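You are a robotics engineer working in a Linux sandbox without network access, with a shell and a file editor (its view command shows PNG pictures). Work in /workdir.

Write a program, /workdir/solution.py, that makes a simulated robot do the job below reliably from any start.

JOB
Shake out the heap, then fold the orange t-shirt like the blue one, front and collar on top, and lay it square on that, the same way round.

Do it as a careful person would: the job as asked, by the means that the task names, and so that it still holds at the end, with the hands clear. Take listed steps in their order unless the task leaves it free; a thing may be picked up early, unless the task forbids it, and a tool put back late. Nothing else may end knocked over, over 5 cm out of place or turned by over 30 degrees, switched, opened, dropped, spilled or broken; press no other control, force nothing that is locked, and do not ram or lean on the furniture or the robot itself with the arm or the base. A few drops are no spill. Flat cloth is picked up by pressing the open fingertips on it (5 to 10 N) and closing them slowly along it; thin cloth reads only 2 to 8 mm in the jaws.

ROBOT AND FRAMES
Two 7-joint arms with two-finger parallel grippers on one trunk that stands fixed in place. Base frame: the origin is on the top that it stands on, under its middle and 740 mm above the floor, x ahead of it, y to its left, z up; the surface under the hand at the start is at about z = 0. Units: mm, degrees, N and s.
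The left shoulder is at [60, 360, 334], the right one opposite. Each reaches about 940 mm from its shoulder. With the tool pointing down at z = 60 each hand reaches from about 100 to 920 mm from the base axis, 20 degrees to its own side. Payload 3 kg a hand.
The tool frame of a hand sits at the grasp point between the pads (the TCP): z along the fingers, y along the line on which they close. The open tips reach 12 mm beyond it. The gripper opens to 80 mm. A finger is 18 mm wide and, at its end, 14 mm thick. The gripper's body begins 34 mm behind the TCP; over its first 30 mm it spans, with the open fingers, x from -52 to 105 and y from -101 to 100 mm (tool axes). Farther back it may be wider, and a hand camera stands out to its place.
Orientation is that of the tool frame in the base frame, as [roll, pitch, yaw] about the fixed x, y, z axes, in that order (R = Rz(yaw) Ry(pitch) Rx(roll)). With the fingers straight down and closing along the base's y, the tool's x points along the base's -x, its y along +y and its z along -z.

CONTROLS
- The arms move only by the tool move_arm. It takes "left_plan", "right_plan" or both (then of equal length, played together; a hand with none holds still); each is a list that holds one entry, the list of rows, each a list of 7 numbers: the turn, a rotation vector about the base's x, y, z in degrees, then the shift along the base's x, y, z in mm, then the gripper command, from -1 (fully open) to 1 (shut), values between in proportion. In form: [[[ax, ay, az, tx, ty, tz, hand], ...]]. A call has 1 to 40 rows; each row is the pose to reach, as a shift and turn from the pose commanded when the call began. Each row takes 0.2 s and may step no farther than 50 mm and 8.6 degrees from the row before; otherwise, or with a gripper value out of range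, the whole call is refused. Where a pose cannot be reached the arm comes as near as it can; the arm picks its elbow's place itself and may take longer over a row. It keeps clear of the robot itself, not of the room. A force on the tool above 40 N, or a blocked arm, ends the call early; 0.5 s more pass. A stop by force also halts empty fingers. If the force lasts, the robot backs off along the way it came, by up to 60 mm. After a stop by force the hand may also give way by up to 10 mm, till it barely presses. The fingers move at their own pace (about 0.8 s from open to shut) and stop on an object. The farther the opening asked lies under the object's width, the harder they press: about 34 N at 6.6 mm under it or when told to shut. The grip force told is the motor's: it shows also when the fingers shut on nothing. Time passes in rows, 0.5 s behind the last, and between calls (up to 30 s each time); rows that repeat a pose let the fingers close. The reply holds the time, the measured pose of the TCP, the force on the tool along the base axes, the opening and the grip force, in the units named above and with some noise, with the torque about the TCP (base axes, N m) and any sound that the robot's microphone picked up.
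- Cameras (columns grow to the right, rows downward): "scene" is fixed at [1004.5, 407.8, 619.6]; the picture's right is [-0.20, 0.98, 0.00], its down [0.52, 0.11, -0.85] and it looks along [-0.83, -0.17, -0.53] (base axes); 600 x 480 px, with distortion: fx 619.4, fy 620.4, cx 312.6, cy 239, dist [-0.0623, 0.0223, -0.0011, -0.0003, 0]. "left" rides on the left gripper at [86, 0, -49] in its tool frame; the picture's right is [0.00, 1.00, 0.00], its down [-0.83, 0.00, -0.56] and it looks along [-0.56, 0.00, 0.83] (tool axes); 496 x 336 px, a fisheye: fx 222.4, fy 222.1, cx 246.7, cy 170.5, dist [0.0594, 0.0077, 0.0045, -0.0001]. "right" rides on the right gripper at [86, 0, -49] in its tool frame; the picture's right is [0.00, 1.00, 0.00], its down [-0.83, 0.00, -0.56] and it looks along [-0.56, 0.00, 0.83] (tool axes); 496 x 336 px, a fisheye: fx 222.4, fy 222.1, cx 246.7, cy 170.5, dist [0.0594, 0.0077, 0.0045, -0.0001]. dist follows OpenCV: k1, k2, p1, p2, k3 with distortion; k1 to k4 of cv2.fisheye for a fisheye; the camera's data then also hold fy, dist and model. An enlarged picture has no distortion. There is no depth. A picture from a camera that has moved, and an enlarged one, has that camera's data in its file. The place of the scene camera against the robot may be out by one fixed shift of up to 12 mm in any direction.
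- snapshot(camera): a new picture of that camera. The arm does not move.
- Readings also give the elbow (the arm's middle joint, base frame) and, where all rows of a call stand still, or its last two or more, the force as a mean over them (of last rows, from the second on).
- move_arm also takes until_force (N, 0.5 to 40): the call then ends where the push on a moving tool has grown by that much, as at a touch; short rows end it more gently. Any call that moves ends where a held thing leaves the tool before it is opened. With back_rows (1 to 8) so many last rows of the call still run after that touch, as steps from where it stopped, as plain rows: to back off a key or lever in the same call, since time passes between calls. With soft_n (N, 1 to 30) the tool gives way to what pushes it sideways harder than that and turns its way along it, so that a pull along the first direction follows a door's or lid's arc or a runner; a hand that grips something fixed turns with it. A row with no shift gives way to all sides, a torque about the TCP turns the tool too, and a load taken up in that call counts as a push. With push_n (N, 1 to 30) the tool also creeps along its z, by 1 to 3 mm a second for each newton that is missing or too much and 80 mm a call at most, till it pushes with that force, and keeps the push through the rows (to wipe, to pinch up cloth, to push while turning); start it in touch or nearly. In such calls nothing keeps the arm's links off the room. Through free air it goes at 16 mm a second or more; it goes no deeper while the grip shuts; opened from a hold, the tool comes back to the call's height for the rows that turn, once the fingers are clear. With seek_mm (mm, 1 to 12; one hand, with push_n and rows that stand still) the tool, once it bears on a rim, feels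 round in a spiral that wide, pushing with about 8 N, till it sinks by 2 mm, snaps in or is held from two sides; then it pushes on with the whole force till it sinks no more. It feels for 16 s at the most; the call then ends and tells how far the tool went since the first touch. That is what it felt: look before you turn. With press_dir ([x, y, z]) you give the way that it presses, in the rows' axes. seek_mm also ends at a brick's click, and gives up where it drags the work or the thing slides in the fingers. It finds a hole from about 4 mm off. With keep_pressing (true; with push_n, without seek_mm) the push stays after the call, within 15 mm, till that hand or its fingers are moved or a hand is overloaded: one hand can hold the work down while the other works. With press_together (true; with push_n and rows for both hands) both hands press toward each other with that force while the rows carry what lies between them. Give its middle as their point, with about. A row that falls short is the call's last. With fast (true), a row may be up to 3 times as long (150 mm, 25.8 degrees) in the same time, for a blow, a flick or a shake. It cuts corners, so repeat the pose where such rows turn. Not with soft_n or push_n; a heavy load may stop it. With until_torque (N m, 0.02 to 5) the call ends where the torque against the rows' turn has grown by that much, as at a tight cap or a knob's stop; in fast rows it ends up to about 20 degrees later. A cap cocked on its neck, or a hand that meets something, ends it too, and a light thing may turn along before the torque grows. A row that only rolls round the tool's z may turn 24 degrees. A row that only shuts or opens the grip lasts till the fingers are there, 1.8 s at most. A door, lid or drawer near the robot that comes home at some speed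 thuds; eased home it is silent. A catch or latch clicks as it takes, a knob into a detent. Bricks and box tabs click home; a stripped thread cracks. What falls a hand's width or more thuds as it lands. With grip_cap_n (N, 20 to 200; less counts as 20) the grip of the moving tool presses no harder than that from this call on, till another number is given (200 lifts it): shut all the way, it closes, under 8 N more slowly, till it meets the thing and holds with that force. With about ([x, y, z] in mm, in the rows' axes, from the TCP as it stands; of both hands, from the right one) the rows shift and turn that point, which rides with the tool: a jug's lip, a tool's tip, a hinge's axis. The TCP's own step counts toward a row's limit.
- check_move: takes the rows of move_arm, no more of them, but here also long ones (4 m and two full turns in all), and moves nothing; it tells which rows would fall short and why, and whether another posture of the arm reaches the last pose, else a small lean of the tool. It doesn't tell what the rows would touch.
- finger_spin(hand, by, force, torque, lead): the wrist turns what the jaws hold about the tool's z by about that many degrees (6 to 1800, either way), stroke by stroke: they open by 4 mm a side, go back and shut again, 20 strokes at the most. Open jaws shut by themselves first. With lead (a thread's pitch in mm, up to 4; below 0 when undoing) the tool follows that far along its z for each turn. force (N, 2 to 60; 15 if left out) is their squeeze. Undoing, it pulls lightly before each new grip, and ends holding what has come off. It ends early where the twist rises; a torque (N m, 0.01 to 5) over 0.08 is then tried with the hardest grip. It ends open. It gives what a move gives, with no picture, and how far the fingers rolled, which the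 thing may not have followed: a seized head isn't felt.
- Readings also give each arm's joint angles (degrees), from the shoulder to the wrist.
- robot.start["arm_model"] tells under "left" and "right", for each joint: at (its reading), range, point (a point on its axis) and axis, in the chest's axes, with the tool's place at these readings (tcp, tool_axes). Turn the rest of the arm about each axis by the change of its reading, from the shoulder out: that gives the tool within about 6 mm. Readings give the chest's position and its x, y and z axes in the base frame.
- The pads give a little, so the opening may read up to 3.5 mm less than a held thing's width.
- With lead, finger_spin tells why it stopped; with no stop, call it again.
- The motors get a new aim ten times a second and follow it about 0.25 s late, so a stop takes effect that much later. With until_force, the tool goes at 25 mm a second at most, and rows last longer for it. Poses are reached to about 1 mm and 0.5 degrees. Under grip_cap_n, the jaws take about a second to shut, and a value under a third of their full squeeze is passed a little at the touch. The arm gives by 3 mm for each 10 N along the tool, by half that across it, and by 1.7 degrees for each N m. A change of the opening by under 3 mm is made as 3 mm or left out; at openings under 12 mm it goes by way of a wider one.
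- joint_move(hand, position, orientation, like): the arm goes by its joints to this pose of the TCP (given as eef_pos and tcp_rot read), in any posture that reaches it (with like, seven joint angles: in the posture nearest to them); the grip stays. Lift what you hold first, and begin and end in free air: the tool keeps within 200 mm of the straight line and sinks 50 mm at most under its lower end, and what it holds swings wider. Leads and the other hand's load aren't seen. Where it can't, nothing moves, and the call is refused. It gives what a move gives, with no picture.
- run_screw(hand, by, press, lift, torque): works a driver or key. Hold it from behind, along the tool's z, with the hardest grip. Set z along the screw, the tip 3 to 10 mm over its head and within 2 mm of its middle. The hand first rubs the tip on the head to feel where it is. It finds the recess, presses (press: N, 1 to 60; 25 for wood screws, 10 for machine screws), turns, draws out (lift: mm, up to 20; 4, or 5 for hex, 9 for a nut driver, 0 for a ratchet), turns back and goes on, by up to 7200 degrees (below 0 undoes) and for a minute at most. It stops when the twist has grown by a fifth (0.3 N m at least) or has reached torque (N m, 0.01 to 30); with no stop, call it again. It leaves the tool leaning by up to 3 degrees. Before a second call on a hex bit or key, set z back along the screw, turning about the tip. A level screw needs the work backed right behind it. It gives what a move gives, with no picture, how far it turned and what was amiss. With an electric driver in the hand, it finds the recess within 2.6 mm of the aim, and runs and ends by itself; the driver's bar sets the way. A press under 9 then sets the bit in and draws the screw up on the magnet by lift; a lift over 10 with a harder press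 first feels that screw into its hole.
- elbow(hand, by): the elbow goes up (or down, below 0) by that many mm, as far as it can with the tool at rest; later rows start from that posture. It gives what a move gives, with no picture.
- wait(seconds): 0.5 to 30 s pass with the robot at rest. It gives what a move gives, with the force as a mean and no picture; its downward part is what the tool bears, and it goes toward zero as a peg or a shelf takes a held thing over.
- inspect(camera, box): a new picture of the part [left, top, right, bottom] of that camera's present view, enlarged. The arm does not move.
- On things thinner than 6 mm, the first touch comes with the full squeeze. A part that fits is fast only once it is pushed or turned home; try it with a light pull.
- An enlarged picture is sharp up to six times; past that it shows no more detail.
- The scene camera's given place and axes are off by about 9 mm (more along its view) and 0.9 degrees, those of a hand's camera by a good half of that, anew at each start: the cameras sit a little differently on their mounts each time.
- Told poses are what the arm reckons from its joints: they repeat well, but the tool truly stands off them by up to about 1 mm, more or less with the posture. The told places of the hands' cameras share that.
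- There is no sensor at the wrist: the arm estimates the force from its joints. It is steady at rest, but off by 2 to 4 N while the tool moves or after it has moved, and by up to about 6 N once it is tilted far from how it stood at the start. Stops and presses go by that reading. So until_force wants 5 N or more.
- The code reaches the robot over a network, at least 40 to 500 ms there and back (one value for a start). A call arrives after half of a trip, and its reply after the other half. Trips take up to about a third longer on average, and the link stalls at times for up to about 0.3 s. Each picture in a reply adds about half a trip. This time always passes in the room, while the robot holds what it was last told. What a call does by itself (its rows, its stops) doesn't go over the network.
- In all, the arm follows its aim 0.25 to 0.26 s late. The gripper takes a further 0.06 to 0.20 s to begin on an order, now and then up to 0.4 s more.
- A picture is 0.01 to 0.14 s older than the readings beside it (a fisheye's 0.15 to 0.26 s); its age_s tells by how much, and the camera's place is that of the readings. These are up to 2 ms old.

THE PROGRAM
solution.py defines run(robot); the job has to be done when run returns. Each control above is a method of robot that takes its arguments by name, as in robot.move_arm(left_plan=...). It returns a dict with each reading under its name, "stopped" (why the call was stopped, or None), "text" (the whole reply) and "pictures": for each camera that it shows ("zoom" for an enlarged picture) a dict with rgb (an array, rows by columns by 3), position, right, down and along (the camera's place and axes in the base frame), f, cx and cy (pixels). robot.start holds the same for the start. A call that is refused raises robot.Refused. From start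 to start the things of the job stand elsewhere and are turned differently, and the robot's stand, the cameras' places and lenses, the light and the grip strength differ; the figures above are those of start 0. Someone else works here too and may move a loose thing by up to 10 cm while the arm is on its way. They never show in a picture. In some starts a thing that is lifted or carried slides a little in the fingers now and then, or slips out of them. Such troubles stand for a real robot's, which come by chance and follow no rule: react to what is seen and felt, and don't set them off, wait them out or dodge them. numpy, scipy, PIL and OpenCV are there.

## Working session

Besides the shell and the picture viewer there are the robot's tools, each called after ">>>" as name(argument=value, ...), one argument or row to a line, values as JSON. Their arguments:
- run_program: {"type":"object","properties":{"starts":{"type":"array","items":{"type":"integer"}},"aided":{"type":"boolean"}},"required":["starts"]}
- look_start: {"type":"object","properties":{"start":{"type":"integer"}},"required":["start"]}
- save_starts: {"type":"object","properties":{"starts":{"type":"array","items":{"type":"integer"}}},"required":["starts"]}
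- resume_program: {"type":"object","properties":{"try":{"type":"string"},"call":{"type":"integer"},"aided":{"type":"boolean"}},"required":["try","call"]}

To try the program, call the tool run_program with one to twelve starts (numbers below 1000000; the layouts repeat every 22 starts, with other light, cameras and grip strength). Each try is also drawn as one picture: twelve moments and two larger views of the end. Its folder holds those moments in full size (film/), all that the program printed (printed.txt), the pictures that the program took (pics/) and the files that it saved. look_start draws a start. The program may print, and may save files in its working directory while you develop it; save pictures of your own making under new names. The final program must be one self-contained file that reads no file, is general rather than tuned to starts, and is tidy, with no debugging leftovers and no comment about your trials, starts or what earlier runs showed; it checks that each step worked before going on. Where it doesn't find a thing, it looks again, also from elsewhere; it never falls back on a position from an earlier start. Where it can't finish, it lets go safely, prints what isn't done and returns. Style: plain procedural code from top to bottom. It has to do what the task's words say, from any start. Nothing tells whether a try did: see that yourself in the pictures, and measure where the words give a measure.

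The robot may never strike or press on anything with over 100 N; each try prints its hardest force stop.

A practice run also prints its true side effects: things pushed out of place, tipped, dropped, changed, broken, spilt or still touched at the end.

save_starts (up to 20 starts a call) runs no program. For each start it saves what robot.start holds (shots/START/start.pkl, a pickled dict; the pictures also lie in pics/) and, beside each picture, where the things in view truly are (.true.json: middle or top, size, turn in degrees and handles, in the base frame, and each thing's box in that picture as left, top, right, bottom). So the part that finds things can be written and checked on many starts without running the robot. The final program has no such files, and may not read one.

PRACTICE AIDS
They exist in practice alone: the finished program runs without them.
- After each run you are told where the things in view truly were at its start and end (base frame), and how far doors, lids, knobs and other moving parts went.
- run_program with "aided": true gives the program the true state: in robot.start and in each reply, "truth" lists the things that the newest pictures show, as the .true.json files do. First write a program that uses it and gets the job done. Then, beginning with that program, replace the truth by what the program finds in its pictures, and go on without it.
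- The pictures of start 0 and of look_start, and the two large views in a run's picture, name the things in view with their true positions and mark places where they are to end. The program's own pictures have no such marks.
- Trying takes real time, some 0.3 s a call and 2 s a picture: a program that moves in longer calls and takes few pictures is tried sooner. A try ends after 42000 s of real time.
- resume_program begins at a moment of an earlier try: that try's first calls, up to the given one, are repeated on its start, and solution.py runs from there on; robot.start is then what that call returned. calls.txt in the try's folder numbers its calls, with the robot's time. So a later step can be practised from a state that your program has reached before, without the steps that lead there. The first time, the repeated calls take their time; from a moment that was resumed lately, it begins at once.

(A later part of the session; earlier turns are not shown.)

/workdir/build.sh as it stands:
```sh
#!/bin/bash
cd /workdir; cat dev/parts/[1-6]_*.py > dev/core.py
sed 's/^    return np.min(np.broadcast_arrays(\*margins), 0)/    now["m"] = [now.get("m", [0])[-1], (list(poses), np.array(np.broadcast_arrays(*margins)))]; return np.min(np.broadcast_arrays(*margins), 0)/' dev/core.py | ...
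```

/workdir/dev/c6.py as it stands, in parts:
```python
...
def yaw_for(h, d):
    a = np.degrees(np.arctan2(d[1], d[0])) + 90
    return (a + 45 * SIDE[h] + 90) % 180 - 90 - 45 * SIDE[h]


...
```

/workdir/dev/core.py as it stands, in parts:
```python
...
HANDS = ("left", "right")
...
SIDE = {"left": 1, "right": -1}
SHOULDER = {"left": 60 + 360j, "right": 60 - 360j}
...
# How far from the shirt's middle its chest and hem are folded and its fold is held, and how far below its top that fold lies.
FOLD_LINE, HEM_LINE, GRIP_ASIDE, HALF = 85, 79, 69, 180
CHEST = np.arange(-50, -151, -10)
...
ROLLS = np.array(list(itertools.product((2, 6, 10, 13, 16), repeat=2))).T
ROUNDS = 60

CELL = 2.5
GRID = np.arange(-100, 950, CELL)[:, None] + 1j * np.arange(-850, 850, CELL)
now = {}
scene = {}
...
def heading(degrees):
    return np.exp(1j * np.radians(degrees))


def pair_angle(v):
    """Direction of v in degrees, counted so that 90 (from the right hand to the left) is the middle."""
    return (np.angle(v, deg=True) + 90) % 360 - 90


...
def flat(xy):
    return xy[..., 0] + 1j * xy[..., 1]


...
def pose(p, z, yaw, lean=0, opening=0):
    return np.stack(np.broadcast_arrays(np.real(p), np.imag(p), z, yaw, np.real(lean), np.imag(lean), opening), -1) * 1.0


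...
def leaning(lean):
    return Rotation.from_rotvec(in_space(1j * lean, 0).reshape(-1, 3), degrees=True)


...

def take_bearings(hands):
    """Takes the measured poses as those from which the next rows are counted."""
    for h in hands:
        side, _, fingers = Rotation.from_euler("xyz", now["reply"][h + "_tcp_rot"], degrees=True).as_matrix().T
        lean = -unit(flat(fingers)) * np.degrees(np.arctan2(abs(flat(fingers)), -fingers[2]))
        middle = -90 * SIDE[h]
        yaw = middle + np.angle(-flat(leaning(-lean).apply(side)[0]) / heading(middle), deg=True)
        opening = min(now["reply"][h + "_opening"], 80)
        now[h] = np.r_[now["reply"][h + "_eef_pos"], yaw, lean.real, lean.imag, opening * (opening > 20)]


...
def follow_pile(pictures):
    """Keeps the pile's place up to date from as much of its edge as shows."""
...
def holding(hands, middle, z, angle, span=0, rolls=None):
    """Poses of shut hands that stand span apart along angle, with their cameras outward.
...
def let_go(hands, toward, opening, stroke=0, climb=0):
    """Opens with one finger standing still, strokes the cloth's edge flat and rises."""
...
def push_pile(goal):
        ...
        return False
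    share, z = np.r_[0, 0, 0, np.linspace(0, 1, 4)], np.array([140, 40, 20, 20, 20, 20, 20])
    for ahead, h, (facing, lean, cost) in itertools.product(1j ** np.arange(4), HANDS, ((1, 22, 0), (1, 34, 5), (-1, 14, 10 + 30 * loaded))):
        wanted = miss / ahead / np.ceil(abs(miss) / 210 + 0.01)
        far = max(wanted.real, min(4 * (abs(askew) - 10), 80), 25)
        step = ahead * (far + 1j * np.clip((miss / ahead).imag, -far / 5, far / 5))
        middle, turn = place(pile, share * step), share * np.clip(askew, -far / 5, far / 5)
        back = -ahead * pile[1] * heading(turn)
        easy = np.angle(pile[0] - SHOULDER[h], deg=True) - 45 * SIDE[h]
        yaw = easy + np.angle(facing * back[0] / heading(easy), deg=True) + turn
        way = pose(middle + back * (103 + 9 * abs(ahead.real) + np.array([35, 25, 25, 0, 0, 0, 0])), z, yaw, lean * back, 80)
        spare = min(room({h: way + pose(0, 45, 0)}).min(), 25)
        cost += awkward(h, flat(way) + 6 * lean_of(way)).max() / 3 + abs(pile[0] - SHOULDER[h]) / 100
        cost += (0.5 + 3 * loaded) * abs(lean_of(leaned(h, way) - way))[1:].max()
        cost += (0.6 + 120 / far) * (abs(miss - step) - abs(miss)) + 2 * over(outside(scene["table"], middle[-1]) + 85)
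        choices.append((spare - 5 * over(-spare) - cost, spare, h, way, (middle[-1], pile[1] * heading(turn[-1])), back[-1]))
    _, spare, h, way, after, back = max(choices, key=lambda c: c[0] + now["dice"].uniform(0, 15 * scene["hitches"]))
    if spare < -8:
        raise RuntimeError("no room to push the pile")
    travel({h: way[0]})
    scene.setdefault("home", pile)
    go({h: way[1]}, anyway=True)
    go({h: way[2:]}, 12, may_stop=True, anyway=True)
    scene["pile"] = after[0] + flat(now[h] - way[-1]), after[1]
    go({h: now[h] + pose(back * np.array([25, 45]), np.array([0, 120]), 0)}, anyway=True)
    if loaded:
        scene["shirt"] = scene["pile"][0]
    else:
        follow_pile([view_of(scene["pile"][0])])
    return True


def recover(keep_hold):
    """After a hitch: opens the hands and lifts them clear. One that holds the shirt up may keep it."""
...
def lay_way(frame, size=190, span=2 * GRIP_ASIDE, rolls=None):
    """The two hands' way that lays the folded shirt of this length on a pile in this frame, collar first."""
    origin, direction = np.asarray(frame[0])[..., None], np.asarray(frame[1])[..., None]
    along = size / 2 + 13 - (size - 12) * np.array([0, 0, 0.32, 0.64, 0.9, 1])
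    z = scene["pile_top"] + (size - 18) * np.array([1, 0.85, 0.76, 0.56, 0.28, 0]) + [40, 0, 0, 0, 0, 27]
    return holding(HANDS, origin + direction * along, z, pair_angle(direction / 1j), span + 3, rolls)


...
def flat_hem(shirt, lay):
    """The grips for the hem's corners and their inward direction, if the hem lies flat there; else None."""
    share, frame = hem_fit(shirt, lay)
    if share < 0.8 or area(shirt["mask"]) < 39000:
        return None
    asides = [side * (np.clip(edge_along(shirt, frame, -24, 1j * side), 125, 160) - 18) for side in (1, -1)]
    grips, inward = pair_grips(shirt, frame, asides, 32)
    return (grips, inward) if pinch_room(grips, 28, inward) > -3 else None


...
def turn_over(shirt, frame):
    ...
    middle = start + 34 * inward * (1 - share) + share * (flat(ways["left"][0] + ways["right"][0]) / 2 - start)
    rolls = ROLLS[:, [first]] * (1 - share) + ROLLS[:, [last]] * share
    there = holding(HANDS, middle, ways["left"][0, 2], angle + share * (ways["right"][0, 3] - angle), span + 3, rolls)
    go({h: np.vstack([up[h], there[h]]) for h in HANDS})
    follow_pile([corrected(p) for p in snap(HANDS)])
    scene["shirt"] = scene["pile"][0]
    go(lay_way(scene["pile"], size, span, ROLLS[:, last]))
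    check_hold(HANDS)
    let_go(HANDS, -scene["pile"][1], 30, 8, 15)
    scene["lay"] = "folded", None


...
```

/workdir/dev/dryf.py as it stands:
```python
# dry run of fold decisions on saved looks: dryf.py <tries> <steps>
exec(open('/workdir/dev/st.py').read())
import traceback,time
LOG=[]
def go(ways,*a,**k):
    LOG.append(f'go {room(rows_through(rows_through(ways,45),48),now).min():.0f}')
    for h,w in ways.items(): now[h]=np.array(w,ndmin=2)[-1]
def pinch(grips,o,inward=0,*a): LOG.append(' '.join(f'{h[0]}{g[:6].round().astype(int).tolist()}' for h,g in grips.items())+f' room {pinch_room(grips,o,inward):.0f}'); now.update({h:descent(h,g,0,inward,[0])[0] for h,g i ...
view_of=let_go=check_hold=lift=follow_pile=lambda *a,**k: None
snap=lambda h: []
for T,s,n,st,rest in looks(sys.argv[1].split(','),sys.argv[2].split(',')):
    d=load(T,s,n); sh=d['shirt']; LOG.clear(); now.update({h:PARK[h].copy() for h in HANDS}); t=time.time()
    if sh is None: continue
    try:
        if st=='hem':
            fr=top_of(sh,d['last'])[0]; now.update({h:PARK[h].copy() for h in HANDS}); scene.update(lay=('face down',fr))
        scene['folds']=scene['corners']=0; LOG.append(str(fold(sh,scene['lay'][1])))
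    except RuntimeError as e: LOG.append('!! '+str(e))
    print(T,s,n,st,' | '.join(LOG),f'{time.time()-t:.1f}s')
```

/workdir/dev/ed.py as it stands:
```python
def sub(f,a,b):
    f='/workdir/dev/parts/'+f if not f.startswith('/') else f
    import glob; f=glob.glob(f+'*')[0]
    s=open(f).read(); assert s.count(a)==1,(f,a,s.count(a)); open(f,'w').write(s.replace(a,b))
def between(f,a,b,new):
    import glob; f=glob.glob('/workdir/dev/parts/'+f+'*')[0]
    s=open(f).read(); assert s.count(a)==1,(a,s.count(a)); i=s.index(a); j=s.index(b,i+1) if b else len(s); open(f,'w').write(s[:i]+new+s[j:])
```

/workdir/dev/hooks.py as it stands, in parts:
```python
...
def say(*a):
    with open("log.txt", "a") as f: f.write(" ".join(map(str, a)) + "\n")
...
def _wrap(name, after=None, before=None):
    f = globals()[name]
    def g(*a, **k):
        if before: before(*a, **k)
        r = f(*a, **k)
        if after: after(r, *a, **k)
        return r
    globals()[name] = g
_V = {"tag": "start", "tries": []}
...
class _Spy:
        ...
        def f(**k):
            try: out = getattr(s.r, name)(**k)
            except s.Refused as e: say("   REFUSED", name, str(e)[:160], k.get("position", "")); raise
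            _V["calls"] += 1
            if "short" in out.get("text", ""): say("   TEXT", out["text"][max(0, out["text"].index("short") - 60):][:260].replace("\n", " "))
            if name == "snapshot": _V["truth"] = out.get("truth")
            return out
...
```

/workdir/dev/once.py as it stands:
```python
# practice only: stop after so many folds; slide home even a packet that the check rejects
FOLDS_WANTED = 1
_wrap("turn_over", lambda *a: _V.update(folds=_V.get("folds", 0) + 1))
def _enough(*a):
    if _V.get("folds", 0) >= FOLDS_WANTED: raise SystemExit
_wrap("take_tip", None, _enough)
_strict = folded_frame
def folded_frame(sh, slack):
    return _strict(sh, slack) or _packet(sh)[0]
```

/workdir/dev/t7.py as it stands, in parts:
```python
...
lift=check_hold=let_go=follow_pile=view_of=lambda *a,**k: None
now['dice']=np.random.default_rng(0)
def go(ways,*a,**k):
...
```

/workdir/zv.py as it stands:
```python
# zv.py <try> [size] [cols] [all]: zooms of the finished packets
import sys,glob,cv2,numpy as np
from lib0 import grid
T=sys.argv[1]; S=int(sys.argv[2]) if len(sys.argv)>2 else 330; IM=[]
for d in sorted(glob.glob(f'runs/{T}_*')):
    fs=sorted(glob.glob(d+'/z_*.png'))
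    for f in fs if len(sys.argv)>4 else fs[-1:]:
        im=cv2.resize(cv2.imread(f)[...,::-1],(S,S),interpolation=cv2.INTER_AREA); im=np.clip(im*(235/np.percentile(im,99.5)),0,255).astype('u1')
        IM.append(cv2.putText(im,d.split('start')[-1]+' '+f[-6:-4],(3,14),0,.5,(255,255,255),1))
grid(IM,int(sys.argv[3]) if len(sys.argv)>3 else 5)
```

View /tmp/m.png

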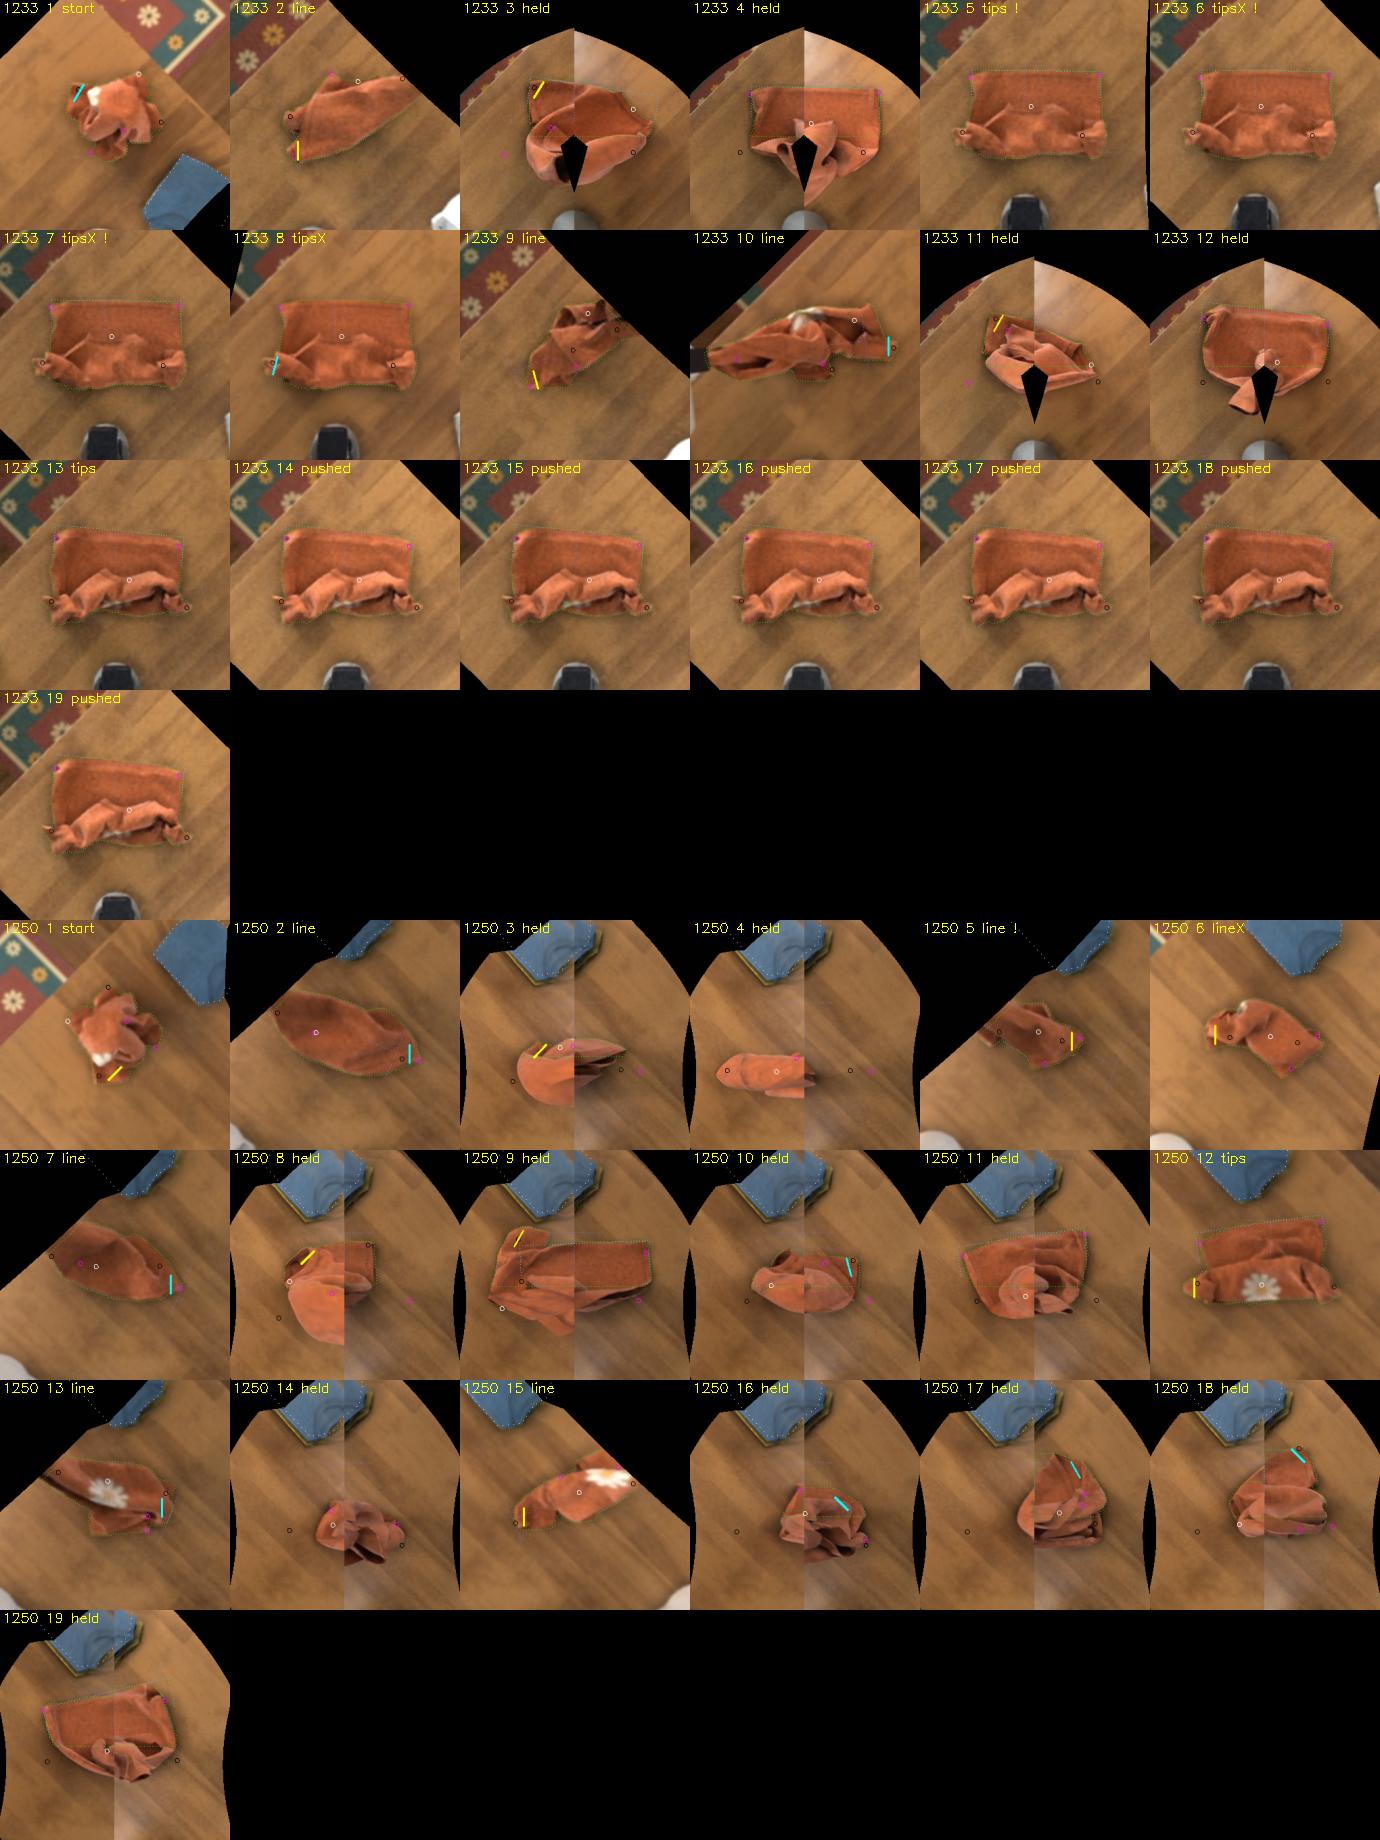

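```bash
cd /workdir; grep -n "^L5" -A9 runs/067_start1233/log.txt | cut -c1-300; sed -n '56,92p' runs/067_start1233/calls.txt | cut -c1-260; grep -vE "^   fit" runs/067_start1250/log.txt | cut -c1-200 | sed -n 1,48p
```

```text
16:L5 t=104 c=58 real=524 step=tips mid (227,-22) area 57 print 0 whole True held []
17-   fit 70 0.97 (324,-26)@-1
18-   flat hem
19-   TEXT w 15 (row 15: joint 1, 7 at its end (1 is at the shoulder); short by 2.0 mm and 4.0 degrees) right joints allow a turn about the tool's z of: [0.0, -330.0] chest position: [0.1, 0.1, 334.0] chest axes: [[1.0, 0.0001, -0.0001], [-0.0001, 1.0, 0.0], [0.0001, 0.0
20-step broken off: a hand fell short
21-   recover t=118 c=61 l[459, 570, 340, -50, 0, 0] op 34.0 r[114, -676, 111, 131, -12, -19] op 79.7 ['[z15.3 F2', '[z14.8 F4']
22-   elbow off right 229 [163.0, -626.0, 231.0, 131.0, -5.0, -22.0, 34.0] [-134.8, -48.8, 59.2, 155.8, 42.5, 85.6, 118.8]
23-L6 t=131 c=68 real=543 step=tipsX mid (227,-21) area 57 print 0 whole True held []
24-   fit 70 0.97 (324,-25)@-1
25-   flat hem
56 104.0 s joint_move
57 105.1 s wait
58 105.1 s snapshot
59 109.1 s joint_move
60 112.3 s joint_move
61 117.5 s move_arm
62 118.6 s wait
63 120.6 s move_arm
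64 122.0 s move_arm
65 127.4 s joint_move
66 130.6 s joint_move
67 131.7 s wait
68 131.8 s snapshot
69 135.7 s joint_move
70 138.9 s joint_move
71 143.9 s move_arm
72 145.0 s wait
73 146.6 s move_arm
74 147.7 s move_arm
75 153.2 s joint_move
76 156.4 s joint_move
77 157.5 s wait
78 157.6 s snapshot
79 161.4 s joint_move
80 164.4 s joint_move
81 170.8 s move_arm
82 171.9 s wait
83 173.7 s move_arm
84 174.7 s move_arm
85 179.1 s joint_move
86 180.2 s wait
87 180.2 s snapshot
88 183.0 s joint_move
89 184.1 s move_arm
90 186.6 s move_arm
91 189.1 s move_arm
92 191.7 s move_arm
survey t=18 c=15 (417.7572694229895+270.0477055883689j) ('(593,65)@-134', 42, [642.0, 257.0, 257.0, 532.0], [[-0.7, -4.1, 9.2, 0.4, -0.1, -0.5], [8.4, 5.0, 0.2, 0.2, 0.1, 0.1]])
   pile (591,68)@-134 []
L1 t=30 c=19 real=39 step=start mid (418,269) area 27 print 950 whole True held []
   pinch t=45 c=23 l[331, 268, 17, -135, 2, 2] op 3.5 [z17.8 F4 [z18.0 F3
   laid line (277,-49)@-112 270 span 0 off pile 228 t=55 c=26 l[380, 200, 150, -112, 0, 0] op 3.5
   blue at (594,64) [136.0]
L2 t=58 c=29 real=271 step=line mid (316,65) area 41 print 0 whole False held ['left']
   pinch t=70 c=33 r[272, -79, 14, 90, 0, 0] op 3.8 [z15.6 F1 [z14.7 F5
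   laid tips (425,0)@0 150 span 355 off pile 74 t=78 c=36 l[275, 128, 155, -90, 0, 0] op 3.5 r[275, -128, 155, 90, 0, 0] op 3.5
L3 t=78 c=39 real=426 step=held area 7 print 0 [[[-96, 3, 2], [-153, -147, 147], [-148, -103, 139], [-173, 136, 119], [-99, 31, 6], [-143, 4, 57]]]
   pinch t=102 c=45 l[318, 77, 18, -135, 0, 0] op 4.2 [z19.7 F3 STOP [z18.9 F3
   laid tips (425,0)@0 150 span 297 off pile 74 t=111 c=48 l[275, 128, 155, -90, 0, 0] op 3.8 r[275, -128, 155, 90, 0, 0] op 3.1
L4 t=111 c=51 real=692 step=held None [[[-122, 16, 2], [-153, -147, 146], [-150, -102, 142], [-150, 171, 1], [-152, 62, 30], [-155, 38, 86]]]
   laid line (277,-49)@-112 270 span 0 off pile 228 t=129 c=57 l[380, 200, 150, -112, 0, 0] op 3.8
L5 t=132 c=60 real=836 step=line mid (345,131) area 20 print 0 whole False held ['left']
   pinch t=149 c=67 l[330, 48, 21, -90, 0, 0] op 18.9 [z20.6 F3 STOP [z20.9 F2 STOP
step broken off: the left hand holds no cloth
   recover t=152 c=68 l[269, -68, 535, -112, 0, 0] op 0.0 r[460, -570, 340, 50, 0, 0] op 33.9 ['[z20.6 F3 STOP', '[z20.9 F2 STOP']
L6 t=158 c=74 real=936 step=lineX mid (350,136) area 26 print 219 whole True held []
   pinch t=169 c=78 l[349, 246, 17, -90, 0, 0] op 4.5 [z18.5 F10 [z19.3 F5
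   laid line (277,-49)@-112 270 span 0 off pile 226 t=179 c=81 l[380, 200, 150, -112, 0, 0] op 4.2
L7 t=182 c=84 real=1104 step=line mid (330,98) area 33 print 0 whole False held ['left']
   pinch t=194 c=88 r[286, -27, 14, 90, 0, 0] op 2.4 [z15.6 F0 [z15.0 F2
   laid tips (440,0)@0 150 span 355 off pile 59 t=204 c=91 l[290, 128, 155, -90, 0, 0] op 4.2 r[290, -128, 155, 90, 0, 0] op 2.4
L8 t=204 c=94 real=1244 step=held area 18 print 0 [[[-135, 27, 7], [-150, -144, 145], [-26, -52, 1], [-188, 146, 101], [-108, 122, 5], [-130, 34, 65]]]
   pinch t=219 c=100 l[385, 82, 15, -135, 0, 0] op 3.5 [z15.8 F2 [z15.4 F0
   laid tips (440,0)@0 150 span 336 off pile 59 t=228 c=103 l[290, 128, 155, -90, 0, 0] op 3.5 r[290, -128, 155, 90, 0, 0] op 2.4
L9 t=228 c=106 real=1386 step=held area 36 print 0 [[[-44, -159, 2], [-150, -143, 146], [-107, 117, 28], [-15, 125, 1], [-168, 161, 72], [-114, 23, 46]]]
   pinch t=246 c=112 l[428, 124, 15, -120, 0, 0] op 5.2 [z16.1 F3 [z15.8 F1
   laid tips (440,0)@0 150 span 355 off pile 59 t=255 c=115 l[290, 128, 155, -90, 0, 0] op 5.2 r[290, -128, 155, 90, 0, 0] op 2.4
L10 t=255 c=118 real=1552 step=held area 16 print 0 [[[-67, -46, 15], [-150, -143, 146], [-61, -108, 2], [-151, 127, 140], [-117, 73, 9], [-125, -2, 48]]]
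   pinch t=270 c=124 r[364, -99, 16, 105, 0, 0] op 4.2 [z17.4 F8 [z16.6 F3
   laid tips (440,0)@0 150 span 338 off pile 59 t=278 c=127 l[290, 128, 155, -90, 0, 0] op 4.9 r[290, -128, 155, 90, 0, 0] op 4.2
L11 t=278 c=130 real=1723 step=held area 29 print 0 [[[-51, 157, 2], [-3, -113, 12], [-149, -138, 138], [-151, 128, 140], [-140, 19, 6], [-118, 12, 48]]]
   pile (589,65)@-134 []
L12 t=292 c=137 real=1764 step=tips mid (341,13) area 49 print 3662 whole True held []
   pinch t=305 c=141 l[289, 170, 14, -90, 0, 0] op 4.2 [z15.6 F1 [z15.5 F0
   laid line (277,-49)@-112 270 span 0 off pile 226 t=316 c=144 l[380, 200, 150, -112, 0, 0] op 4.2
L13 t=319 c=147 real=1979 step=line mid (331,70) area 34 print 3956 whole False held ['left']
   pinch t=331 c=151 r[301, -35, 17, 90, 0, 0] op 5.9 [z18.4 F9 [z19.3 F2
   laid tips (425,0)@0 150 span 355 off pile 71 t=339 c=154 l[275, 128, 155, -90, 0, 0] op 4.2 r[275, -128, 155, 90, 0, 0] op 5.9
L14 t=339 c=157 real=2209 step=held None [[[-106, 29, 1], [-136, -115, 25], [-182, -128, 100], [-149, 122, 156], [-138, 26, 27], [-149, -26, 89]]]
   laid line (277,49)@112 270 span 0 off pile 209 t=357 c=163 r[380, -200, 150, 112, 0, 0] op 5.6
L15 t=360 c=166 real=2405 step=line mid (331,-88) area 26 print 2738 whole False held ['right']
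   pinch t=372 c=170 l[282, 24, 15, -90, 0, 0] op 3.8 [z15.8 F4 [z15.8 F3
   laid tips (425,0)@0 150 span 355 off pile 69 t=380 c=173 l[275, 128, 155, -90, 0, 0] op 3.8 r[275, -128, 155, 90, 0, 0] op 5.2
L16 t=380 c=176 real=2575 step=held area 8 print 0 [[[-62, 9, 1], [-174, -136, 1], [-183, -136, 94], [-152, 150, 140], [-112, -2, 7], [-145, -37, 72]]]
   pinch t=399 c=182 r[335, -81, 16, 135, 0, 0] op 3.5 [z17.2 F8 [z17.1 F6
```

```bash
cd /workdir; grep -h -A2 "step=tips " runs/06[027]_*/log.txt | grep -E "fit|flat hem|step" | awk '/step/{printf "\n%s %s %s", $1,$9,$11} /fit/{printf " fit %s",$3} /flat/{printf " FLAT"}' | sort -k5 -n | head -20; echo; grep -c "step=hem" runs/06[027]_*/log.txt | tr '\n' ' ' | sed 's/runs\///g; s/\/log.txt//g'; echo; grep -h -E "crosswise" runs/06[027]_*/log.txt | sort | uniq -c
```

```text
L12 49 3662 fit 0.72
L10 55 0 fit 0.81 FLAT
L13 50 0 fit 0.86 FLAT
L13 55 256 fit 0.86 FLAT
L20 53 0 fit 0.88 FLAT
L5 62 1394 fit 0.88 FLAT
L5 56 0 fit 0.89 FLAT
L5 59 0 fit 0.91 FLAT
L5 59 0 fit 0.94 FLAT
L5 58 0 fit 0.95 FLAT
L5 61 0 fit 0.95 FLAT
L10 61 0 fit 0.96 FLAT
L5 54 0 fit 0.96 FLAT
L5 57 0 fit 0.96 FLAT
L5 59 0 fit 0.96 FLAT
L5 61 0 fit 0.96 FLAT
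L5 63 0 fit 0.96 FLAT
L11 59 0 fit 0.97 FLAT
L5 57 0 fit 0.97 FLAT

060_start1188:1 060_start1190:1 060_start1191:1 060_start1192:1 060_start1193:1 060_start1195:1 060_start1196:2 060_start1197:1 060_start1199:1 060_start1200:1 060_start1202:1 060_start1205:1 062_start1210:2 062_start1211:0 062_start1212:1 062_start1213:2 062_start1214:1 062_start1215:1 062_start1217:1 062_start1218:1 062_start1219:1 062_start1220:1 062_start1222:1 062_start1223:1 067_start1232:1 067_start1233:0 067_start1234:1 067_start1235:0 067_start1236:1 067_start1239:0 067_start1241:0 067_start1242:0 067_start1244:0 067_start1245:1 067_start1248:2 067_start1250:0 
      4    sleeve, crosswise True
```

```bash
cd /workdir; cat > /tmp/e5.py <<'EOF'
import sys; sys.path.insert(0,'/workdir/dev')
from ed import *
sub('1_','= 85, 79, 69, 180','= 85, 79, 69, 171')
sub('2_','''        middle = -90 * SIDE[h]
        yaw = middle + np.angle(-flat(leaning(-lean).apply(side)[0]) / heading(middle), deg=True)
''','''        yaw = yaw_for(h, flat(now["reply"][h + "_eef_pos"] - 210 * fingers), -flat(leaning(-lean).apply(side)[0]))
''')
sub('2_','''def take_bearings(hands):''','''def yaw_for(h, p, direction):
    """The yaw of this direction, counted from the middle of what the hand can turn to at p."""
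    middle = np.angle(p - SHOULDER[h], deg=True) - 45 * SIDE[h]
    return middle + np.angle(direction / heading(middle), deg=True)


def take_bearings(hands):''')
sub('4_','''        easy = np.angle(pile[0] - SHOULDER[h], deg=True) - 45 * SIDE[h]
        yaw = easy + np.angle(facing * back[0] / heading(easy), deg=True) + turn
''','''        yaw = yaw_for(h, pile[0] + 120 * back[0], facing * back[0]) + turn
''')
sub('4_','''    scene["pile"] = after[0] + flat(now[h] - way[-1]), after[1]
''','''    scene["pile"], stopped = (after[0] + flat(now[h] - way[-1]), after[1]), now["reply"]["stopped"]
''')
sub('4_','''        follow_pile([view_of(scene["pile"][0])])
    return True
''','''        follow_pile([view_of(scene["pile"][0])])
    if stopped:
        raise RuntimeError(stopped)
    return True
''')
sub('5_','share < 0.8 or area','share < 0.68 or area')
sub('5_','''    along = size / 2 + 13 - (size - 12) * np.array([0, 0, 0.32, 0.64, 0.9, 1])
    z = scene["pile_top"] + (size - 18) * np.array([1, 0.85, 0.76, 0.56, 0.28, 0]) + [40, 0, 0, 0, 0, 27]
    return holding(HANDS, origin + direction * along, z, pair_angle(direction / 1j), span + 3, rolls)
''','''    share = np.array([1, 1, 1, 0.5, 0, 0])
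    along = size * (share - 0.5) + [42, 42, -8, 16, 40, 22]
    z = scene["pile_top"] + size * share + [33, -7, -27, 16, 58, 38]
    tilt = pose(0, 0, 0, -direction * TILT * np.array([0, 0, 0, 0.3, 0.75, 1]))
    ways = holding(HANDS, origin + direction * along, z, pair_angle(direction / 1j), span + 3, rolls)
    return {h: way + tilt for h, way in ways.items()}
''')
sub('1_','ROUNDS = 60\n','ROUNDS = 60\nTILT = 24\n')
sub('6_','let_go(HANDS, -scene["pile"][1], 30, 8, 15)','let_go(HANDS, -scene["pile"][1], 30, 22, 6)')
EOF
python3 /tmp/e5.py; ./build.sh; python3 dev/t7.py | sed 's/hem.*waist/waist/; s/\(flip [-0-9.]*\).*/\1/'; python3 dev/dryf.py 062,067 half | cut -c1-200
```

```text
1419 dev/core.py
0 (534-1j) -134  -> (534-1j) -134  neck (525+15j) 0 355 cost 160 ON waist 49 flip 33.0
062 1210 15 half l[401, 62, 22, -90, -6, 13] r[402, -62, 22, 90, -6, -13] room 44 | go 12 | go 11 | True 0.0s
062 1212 18 half l[396, 152, 22, -58, -10, 5] r[464, 42, 22, 122, 0, -12] room 40 | go 19 | go 10 | True 0.0s
062 1213 15 half l[358, 88, 22, -92, -5, 16] r[354, -40, 22, 88, -7, -16] room 49 | go 22 | go 20 | True 0.0s
062 1214 9 half l[482, 131, 22, -77, -8, 8] r[515, -4, 22, 103, -4, -11] room 40 | go 24 | go 15 | True 0.0s
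062 1215 9 half l[387, 69, 22, -89, -6, 10] r[388, -55, 22, 91, -6, -13] room 40 | go 17 | go 15 | True 0.0s
062 1218 10 half l[378, 180, 22, -57, -10, 5] r[453, 64, 22, 123, 0, -12] room 39 | go 18 | go 15 | True 0.0s
062 1219 12 half l[341, 166, 22, -65, -10, 7] r[399, 41, 22, 115, -1, -12] room 27 | go 28 | go 19 | True 0.0s
062 1220 9 half l[468, -55, 22, -121, 1, 14] r[405, -161, 22, 59, -13, -11] room 44 | go 17 | go 16 | True 0.0s
062 1223 9 half l[434, 96, 22, -87, -7, 10] r[441, -28, 22, 93, -5, -13] room 40 | go 31 | go 17 | True 0.0s
067 1232 9 half l[394, 84, 22, -93, -5, 13] r[388, -50, 22, 87, -6, -10] room 40 | go 11 | go 10 | True 0.0s
067 1234 14 half l[354, 156, 22, -57, -11, 5] r[428, 43, 22, 123, 0, -12] room 29 | go 17 | go 13 | True 0.0s
067 1236 9 half l[476, 140, 22, -77, -8, 8] r[507, 6, 22, 103, -4, -11] room 40 | go 24 | go 15 | True 0.0s
067 1245 9 half l[434, 89, 22, -90, -6, 10] r[434, -49, 22, 90, -6, -10] room 40 | go 30 | go 18 | True 0.0s
067 1248 14 half l[451, 114, 22, -75, -8, 8] r[487, -19, 22, 105, -3, -11] room 40 | go 43 | go 17 | True 0.0sTraceback (most recent call last):
  File "/workdir/dev/t7.py", line 22, in <module>
    if not push_pile(need): break
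           ~~~~~~~~~^^^^^^
  File "<string>", line 836, in push_pile
KeyError: 'reply'
```

```bash
cd /workdir; sed -i "s/^now\['dice'\]=np.random.default_rng(0)/now['dice']=np.random.default_rng(0); now['reply']={'stopped':None}/" dev/t7.py; python3 dev/t7.py | sed 's/hem.*waist/waist/; s/\(flip [-0-9.]*\).*/\1/'; cat > dev/var.py <<'EOF'
def _variant(r, *a):
    global TILT
    if "pile" in scene and "var" not in _V:
        a = np.angle(scene["pile"][1], deg=True); _V["var"] = 1
        if -160 < a < -140 or -125.5 < a < -90: TILT = 0
        say("variant TILT", TILT)
_wrap("survey", _variant)
EOF
./build.sh dev/once.py dev/var.py; ls dev/mock* 2>/dev/null
```

```text
0 (534-1j) -134  -> (534-1j) -134  neck (525+15j) 0 355 cost 160 ON waist 49 flip 33.0
1 (186-559j) 148 r-122/22/0 r-122/34/6 r-122/34/12 -> (468-262j) 148 r58/22/0 r58/34/0 neck (466-266j) -45 355 cost 345 ON waist 29 flip 40.0
2 (313-495j) 133 r43/14/10 r43/14/18 -> (559-207j) 133 r43/22/0 r43/22/0 neck (527+142j) 23 370 cost 55  waist 40 flip 34.0
3 (393+16j) -119 r-29/14/0 -> (474-11j) -119 r-29/22/0 neck (465+0j) 0 355 cost 732 ON waist 49 flip 28.0
4 (626+109j) -140  -> (626+109j) -140  neck (616+104j) 15 400 cost 69 ON waist 49 flip 42.0
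5 (513-10j) -142  -> (513-10j) -142  neck (510+0j) 0 400 cost 125 ON waist 49 flip 56.0
6 (512-5j) -124 l-124/22/0 -> (589+117j) -124 l56/22/0 neck (571+132j) 23 385 cost 180 ON waist 49 flip 34.0
7 (431+0j) -137 r43/14/0 l-137/22/0 -> (520+55j) -137 l43/22/0 neck (522+52j) 7 400 cost 120 ON waist 49 flip 41.0
8 (543+169j) -129 l-129/22/0 -> (558+197j) -129 l51/22/0 neck (531+200j) 30 400 cost 115 ON waist 35 flip 38.0
9 (420+41j) -153 l-153/22/2 -> (522+122j) -153 l27/22/0 neck (513+136j) 23 355 cost 227 ON waist 35 flip 45.0
10 (581+296j) -96 l84/22/0 -> (542+169j) -118 l-118/22/0 neck (546-200j) -30 400 cost 143  waist 40 flip 34.0
11 (602+98j) -129  -> (602+98j) -129  neck (585+108j) 23 400 cost 117 ON waist 49 flip 36.0
12 (415+56j) -127 l-127/22/0 -> (512+142j) -127 l53/22/0 neck (498+136j) 23 355 cost 146 ON waist 33 flip 38.0
14 (488-22j) -135 l-135/22/0 -> (551+39j) -135 l45/22/0 neck (537+37j) 7 400 cost 105 ON waist 49 flip 41.0
15 (463+74j) -138 l-138/22/0 -> (535+169j) -138 l42/22/0 neck (507+177j) 30 355 cost 134 ON waist 34 flip 35.0
17 (365-537j) 136 r46/14/0 r46/14/0 -> (569-217j) 136 r46/22/0 r46/22/0 neck (537+147j) 30 355 cost 46  waist 49 flip 34.0
19 (525-6j) -131 l-131/22/0 -> (572+75j) -131 l49/22/0 neck (556+89j) 15 400 cost 103 ON waist 49 flip 36.0
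1419 dev/core.py
dev/mock.py
dev/mock2.py
dev/mock3.py
```

```bash
cd /workdir; head -c 2500 dev/mock3.py; python3 -m pyflakes dev/core.py 2>&1 | head
```

```text
# scripted cloth + IK check for the v2 program: mock3.py <layout> [variant]
import sys,os,pickle,numpy as np,cv2,shutil
from scipy.spatial.transform import Rotation as Rot
sys.path.insert(0,'/workdir/dev'); sys.path.insert(0,'/workdir'); import cal
from dry import Dry
from lib0 import project
L=int(sys.argv[1]); VAR=int(sys.argv[2]) if len(sys.argv)>2 else 0
d=f'/tmp/mock/{L}_{VAR}'; shutil.rmtree(d,ignore_errors=True); os.makedirs(d); os.chdir(d); os.environ['MOCKDIR']=d; os.environ['LIMIT']='700'
G={}; exec(compile(open('/workdir/solution.py').read(),'solution.py','exec'),G)
SC=pickle.load(open('/workdir/dev/scenes.pkl','rb'))[L]
place,mirrored,flat,unit,local=G['place'],G['mirrored'],G['flat'],G['unit'],G['local']
C={'poly':SC['heap']+np.exp(1j*np.arange(14)*np.pi/7)*np.tile([105,80],7),'daisy':None,'tips':0,'hem':0,'line':0}
def dense(p): return np.concatenate([np.linspace(a,b,12) for a,b in zip(p,np.roll(p,-1))])
class M(Dry):
    def __init__(s,i): super().__init__(i,G['say']); s.sv=cal.survey(i)
    def move_arm(s,**k):
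        r=super().move_arm(**k)
        for h in ('left','right'): s.r[h+'_opening']=r[h+'_opening']=max(r[h+'_opening'],5)
        return r
    def snapshot(s,camera):
        s.r['time']+=.4; s.n+=1
        for k,(h,p) in enumerate(s.sv):
            if h==camera: s.sv.pop(k); return {'pictures':{camera:p}}
        p=dict(s.start['pictures'][camera]); R=Rot.from_euler('xyz',s.r[camera+'_tcp_rot'],degrees=True)
        p['position']=list(np.array(s.r[camera+'_eef_pos'])+R.apply([86,0,-49]));p['right']=R.apply([0,1,0]);p['down']=R.apply([-.828,0,-.561]);p['along']=R.apply([-.561,0,.828])
        q=G['corrected']({**p,'hand':camera})
        im=np.zeros_like(p['rgb']); im[:]=(130,90,55)
        def fill(poly,z,c):
            u,v,_=project(q,G['in_space'](poly,z)); cv2.fillPoly(im,[(np.c_[u,v]*16).astype('i4')],c,cv2.LINE_8,4)
        fill(dense(place(SC['pile'],mirrored(G['FOLDED']))),35,(55,75,95))
        P=dense(C['poly']); fill(P,G['height'](P)+4,(150,78,48))
        if C['daisy'] is not None: P=C['daisy']+43*np.exp(1j*np.arange(20)*np.pi/10); fill(P,G['height'](P)+4,(160,150,135))
        p['rgb']=im
        return {'pictures':{camera:p}}
def laid(r,hands,frame,l,cost,drop,span=0,halt=999):
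    fr=r[0]; now=G['now']; back=min(local(fr,np.mean([flat(now[h]) for h in hands])).real-50,-150); C['daisy']=None
    def cut(P): q=local(fr,dense(P)); return place(fr,np.maximum(q.real,back)+1j*q.imag)
    if len(hands)==1: C['poly']=place
python3.13: No module named pyflakes
```

```bash
cd /workdir; python3 - <<'EOF'
s=open('dev/hooks.py').read()
s=s.replace('''        if before: before(*a, **k)
        r = f(*a, **k)
        if after: after(r, *a, **k)
''','''        try: before and before(*a, **k)
        except Exception: say("HOOK", traceback.format_exc()[-300:])
        r = f(*a, **k)
        try: after and after(r, *a, **k)
        except Exception: say("HOOK", traceback.format_exc()[-300:])
''')
open('dev/hooks.py','w').write(s)
EOF
./build.sh dev/once.py dev/var.py
```

```text
1419 dev/core.py
```

>>> run_program(
  starts=[1255,1257,1261,1263,1264,1266,1259,1262,1268,1271],
  aided=true,
)

```text
start 1255: the program ran to its end; ended at 511 s after 246 calls; force stops 0; side effects: toddler pile was pushed out of place; toddler tee is still touched; picture: runs/068_start1255/film.png
truly, at the start (base frame, mm): orange t-shirt middle [390.0, -398.0, 33.0], its own corners (two of the hem, then the upper outer ends) [[303.0, -340.0, 3.0], [352.0, -414.0, 1.0], [372.0, -496.0, 4.0], [444.0, -313.0, 1.0]], the middle of its top edge [478.0, -447.0, 11.0], 23% lying open; folded blue t-shirt middle [181.0, -566.0, 30.0], turned 58.0 degrees; folded yellow t-shirt middle [171.0, -570.0, 10.0], turned 56.0 degrees
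truly, at the end (base frame, mm): orange t-shirt middle [202.0, 19.0, 44.0], its own corners (two of the hem, then the upper outer ends) [[181.0, 144.0, 63.0], [184.0, 76.0, 12.0], [196.0, -160.0, 19.0], [181.0, 157.0, 104.0]], the middle of its top edge [237.0, -21.0, 2.0], 25% lying open; folded blue t-shirt middle [259.0, -447.0, 30.0], turned 57.0 degrees; folded yellow t-shirt middle [250.0, -450.0, 10.0], turned 55.0 degrees

start 1257: the program ran to its end; ended at 422 s after 178 calls; force stops 0; side effects: none; picture: runs/068_start1257/film.png
truly, at the start (base frame, mm): orange t-shirt middle [188.0, 156.0, 33.0], its own corners (two of the hem, then the upper outer ends) [[152.0, 58.0, 3.0], [213.0, 123.0, 1.0], [288.0, 161.0, 4.0], [93.0, 189.0, 1.0]], the middle of its top edge [216.0, 253.0, 11.0], 23% lying open; folded blue t-shirt middle [394.0, 12.0, 30.0], turned 151.0 degrees; folded yellow t-shirt middle [398.0, 2.0, 10.0], turned 148.0 degrees
truly, at the end (base frame, mm): orange t-shirt middle [414.0, 26.0, 59.0], its own corners (two of the hem, then the upper outer ends) [[405.0, -62.0, 54.0], [363.0, -16.0, 51.0], [358.0, 35.0, 67.0], [379.0, 17.0, 64.0]], the middle of its top edge [369.0, -72.0, 42.0], 26% lying open; folded blue t-shirt middle [407.0, 13.0, 30.0], turned 148.0 degrees

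start 1261: the program ran to its end; ended at 312 s after 142 calls; force stops 0; side effects: toddler pile was pushed out of place; picture: runs/068_start1261/film.png
truly, at the start (base frame, mm): orange t-shirt middle [332.0, 256.0, 33.0], its own corners (two of the hem, then the upper outer ends) [[314.0, 153.0, 3.0], [362.0, 228.0, 1.0], [429.0, 279.0, 4.0], [232.0, 271.0, 1.0]], the middle of its top edge [342.0, 357.0, 11.0], 23% lying open; folded blue t-shirt middle [431.0, -3.0, 30.0], turned 133.0 degrees; folded yellow t-shirt middle [431.0, -10.0, 10.0], turned 131.0 degrees
truly, at the end (base frame, mm): orange t-shirt middle [508.0, 48.0, 56.0], its own corners (two of the hem, then the upper outer ends) [[495.0, -34.0, 43.0], [436.0, 41.0, 47.0], [517.0, 90.0, 54.0], [481.0, 0.0, 50.0]], the middle of its top edge [429.0, -19.0, 21.0], 28% lying open; folded blue t-shirt middle [520.0, 50.0, 30.0], turned 139.0 degrees

start 1263: the program ran to its end; ended at 340 s after 153 calls; force stops 0; side effects: none; picture: runs/068_start1263/film.png
truly, at the start (base frame, mm): orange t-shirt middle [316.0, 286.0, 33.0], its own corners (two of the hem, then the upper outer ends) [[266.0, 194.0, 3.0], [336.0, 249.0, 1.0], [416.0, 276.0, 4.0], [227.0, 332.0, 1.0]], the middle of its top edge [358.0, 377.0, 11.0], 23% lying open; folded blue t-shirt middle [419.0, 40.0, 30.0], turned 118.0 degrees; folded yellow t-shirt middle [419.0, 35.0, 10.0], turned 115.0 degrees
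truly, at the end (base frame, mm): orange t-shirt middle [443.0, 48.0, 56.0], its own corners (two of the hem, then the upper outer ends) [[373.0, -26.0, 49.0], [363.0, 27.0, 60.0], [427.0, 46.0, 72.0], [430.0, 31.0, 53.0]], the middle of its top edge [360.0, 0.0, 50.0], 25% lying open; folded blue t-shirt middle [431.0, 42.0, 30.0], turned 116.0 degrees

start 1264: the program ran to its end; ended at 330 s after 136 calls; force stops 0; side effects: toddler pile was pushed out of place; picture: runs/068_start1264/film.png
truly, at the start (base frame, mm): orange t-shirt middle [363.0, 434.0, 33.0], its own corners (two of the hem, then the upper outer ends) [[416.0, 344.0, 3.0], [404.0, 433.0, 1.0], [422.0, 515.0, 4.0], [277.0, 381.0, 1.0]], the middle of its top edge [305.0, 517.0, 11.0], 23% lying open; folded blue t-shirt middle [584.0, 299.0, 30.0], turned 175.0 degrees; folded yellow t-shirt middle [589.0, 294.0, 10.0], turned 172.0 degrees
truly, at the end (base frame, mm): orange t-shirt middle [569.0, 210.0, 54.0], its own corners (two of the hem, then the upper outer ends) [[566.0, 91.0, 57.0], [466.0, 130.0, 54.0], [587.0, 186.0, 67.0], [558.0, 205.0, 50.0]], the middle of its top edge [549.0, 128.0, 50.0], 28% lying open; folded blue t-shirt middle [552.0, 185.0, 30.0], turned 151.0 degrees

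start 1266: the program ran to its end; ended at 458 s after 199 calls; force stops 0; side effects: toddler pile was pushed out of place; toddler tee is still touched; picture: runs/068_start1266/film.png
truly, at the start (base frame, mm): orange t-shirt middle [284.0, 292.0, 33.0], its own corners (two of the hem, then the upper outer ends) [[217.0, 214.0, 3.0], [296.0, 253.0, 1.0], [380.0, 262.0, 4.0], [207.0, 356.0, 1.0]], the middle of its top edge [345.0, 373.0, 11.0], 23% lying open; folded blue t-shirt middle [415.0, 55.0, 30.0], turned 143.0 degrees; folded yellow t-shirt middle [418.0, 45.0, 10.0], turned 140.0 degrees
truly, at the end (base frame, mm): orange t-shirt middle [235.0, -17.0, 37.0], its own corners (two of the hem, then the upper outer ends) [[187.0, 63.0, 6.0], [182.0, 129.0, 2.0], [383.0, 76.0, 1.0], [216.0, -159.0, 129.0]], the middle of its top edge [281.0, -127.0, 2.0], 41% lying open; folded blue t-shirt middle [500.0, 154.0, 30.0], turned 143.0 degrees; folded yellow t-shirt middle [504.0, 145.0, 10.0], turned 140.0 degrees

start 1259: the program ran to its end; ended at 509 s after 227 calls; force stops 0; side effects: toddler tee is still touched; picture: runs/068_start1259/film.png
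truly, at the start (base frame, mm): orange t-shirt middle [339.0, 199.0, 33.0], its own corners (two of the hem, then the upper outer ends) [[306.0, 101.0, 3.0], [365.0, 168.0, 1.0], [438.0, 208.0, 4.0], [243.0, 228.0, 1.0]], the middle of its top edge [363.0, 297.0, 11.0], 23% lying open; folded blue t-shirt middle [514.0, -11.0, 30.0], turned 128.0 degrees; folded yellow t-shirt middle [514.0, -18.0, 10.0], turned 126.0 degrees
truly, at the end (base frame, mm): orange t-shirt middle [216.0, -74.0, 69.0], its own corners (two of the hem, then the upper outer ends) [[212.0, 115.0, 2.0], [157.0, -83.0, 4.0], [186.0, -177.0, 84.0], [262.0, -39.0, 1.0]], the middle of its top edge [193.0, -171.0, 58.0], 24% lying open; folded blue t-shirt middle [514.0, -11.0, 30.0], turned 128.0 degrees; folded yellow t-shirt middle [514.0, -18.0, 10.0], turned 126.0 degrees

start 1262: the program ran to its end; ended at 568 s after 232 calls; force stops 0; side effects: none; picture: runs/068_start1262/film.png
truly, at the start (base frame, mm): orange t-shirt middle [369.0, 369.0, 33.0], its own corners (two of the hem, then the upper outer ends) [[306.0, 287.0, 3.0], [384.0, 330.0, 1.0], [466.0, 344.0, 4.0], [289.0, 429.0, 1.0]], the middle of its top edge [426.0, 453.0, 11.0], 23% lying open; folded blue t-shirt middle [547.0, 167.0, 30.0], turned 141.0 degrees; folded yellow t-shirt middle [549.0, 157.0, 10.0], turned 138.0 degrees
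truly, at the end (base frame, mm): orange t-shirt middle [450.0, 129.0, 38.0], its own corners (two of the hem, then the upper outer ends) [[522.0, 150.0, 53.0], [515.0, 206.0, 54.0], [415.0, 144.0, 37.0], [493.0, 156.0, 54.0]], the middle of its top edge [539.0, 170.0, 42.0], 27% lying open; folded blue t-shirt middle [547.0, 167.0, 30.0], turned 141.0 degrees; folded yellow t-shirt middle [549.0, 157.0, 10.0], turned 138.0 degrees

start 1268: the program ran to its end; ended at 579 s after 237 calls; force stops 0; side effects: toddler pile was pushed out of place; picture: runs/068_start1268/film.png
truly, at the start (base frame, mm): orange t-shirt middle [321.0, 176.0, 33.0], its own corners (two of the hem, then the upper outer ends) [[246.0, 104.0, 3.0], [329.0, 135.0, 1.0], [413.0, 136.0, 4.0], [250.0, 247.0, 1.0]], the middle of its top edge [389.0, 250.0, 11.0], 23% lying open; folded blue t-shirt middle [488.0, -26.0, 30.0], turned 135.0 degrees; folded yellow t-shirt middle [488.0, -34.0, 10.0], turned 133.0 degrees
truly, at the end (base frame, mm): orange t-shirt middle [463.0, 44.0, 38.0], its own corners (two of the hem, then the upper outer ends) [[558.0, 52.0, 50.0], [550.0, 77.0, 57.0], [458.0, 55.0, 36.0], [480.0, 11.0, 52.0]], the middle of its top edge [547.0, 61.0, 43.0], 24% lying open; folded blue t-shirt middle [569.0, 42.0, 30.0], turned 147.0 degrees; folded yellow t-shirt middle [573.0, 32.0, 10.0], turned 145.0 degrees; sewing board middle [369.0, -185.0, -157.0], turned -135.0 degrees

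start 1271: the program ran to its end; ended at 321 s after 158 calls; force stops 0; side effects: toddler pile was pushed out of place; picture: runs/068_start1271/film.png
truly, at the start (base frame, mm): orange t-shirt middle [537.0, -342.0, 33.0], its own corners (two of the hem, then the upper outer ends) [[450.0, -286.0, 3.0], [499.0, -360.0, 1.0], [520.0, -441.0, 4.0], [590.0, -257.0, 1.0]], the middle of its top edge [625.0, -391.0, 11.0], 23% lying open; folded blue t-shirt middle [363.0, -539.0, 30.0], turned 47.0 degrees; folded yellow t-shirt middle [354.0, -538.0, 10.0], turned 44.0 degrees
truly, at the end (base frame, mm): orange t-shirt middle [608.0, -244.0, 54.0], its own corners (two of the hem, then the upper outer ends) [[511.0, -171.0, 52.0], [606.0, -138.0, 57.0], [614.0, -227.0, 46.0], [580.0, -240.0, 62.0]], the middle of its top edge [559.0, -166.0, 52.0], 27% lying open; folded blue t-shirt middle [583.0, -233.0, 30.0], turned 44.0 degrees
```

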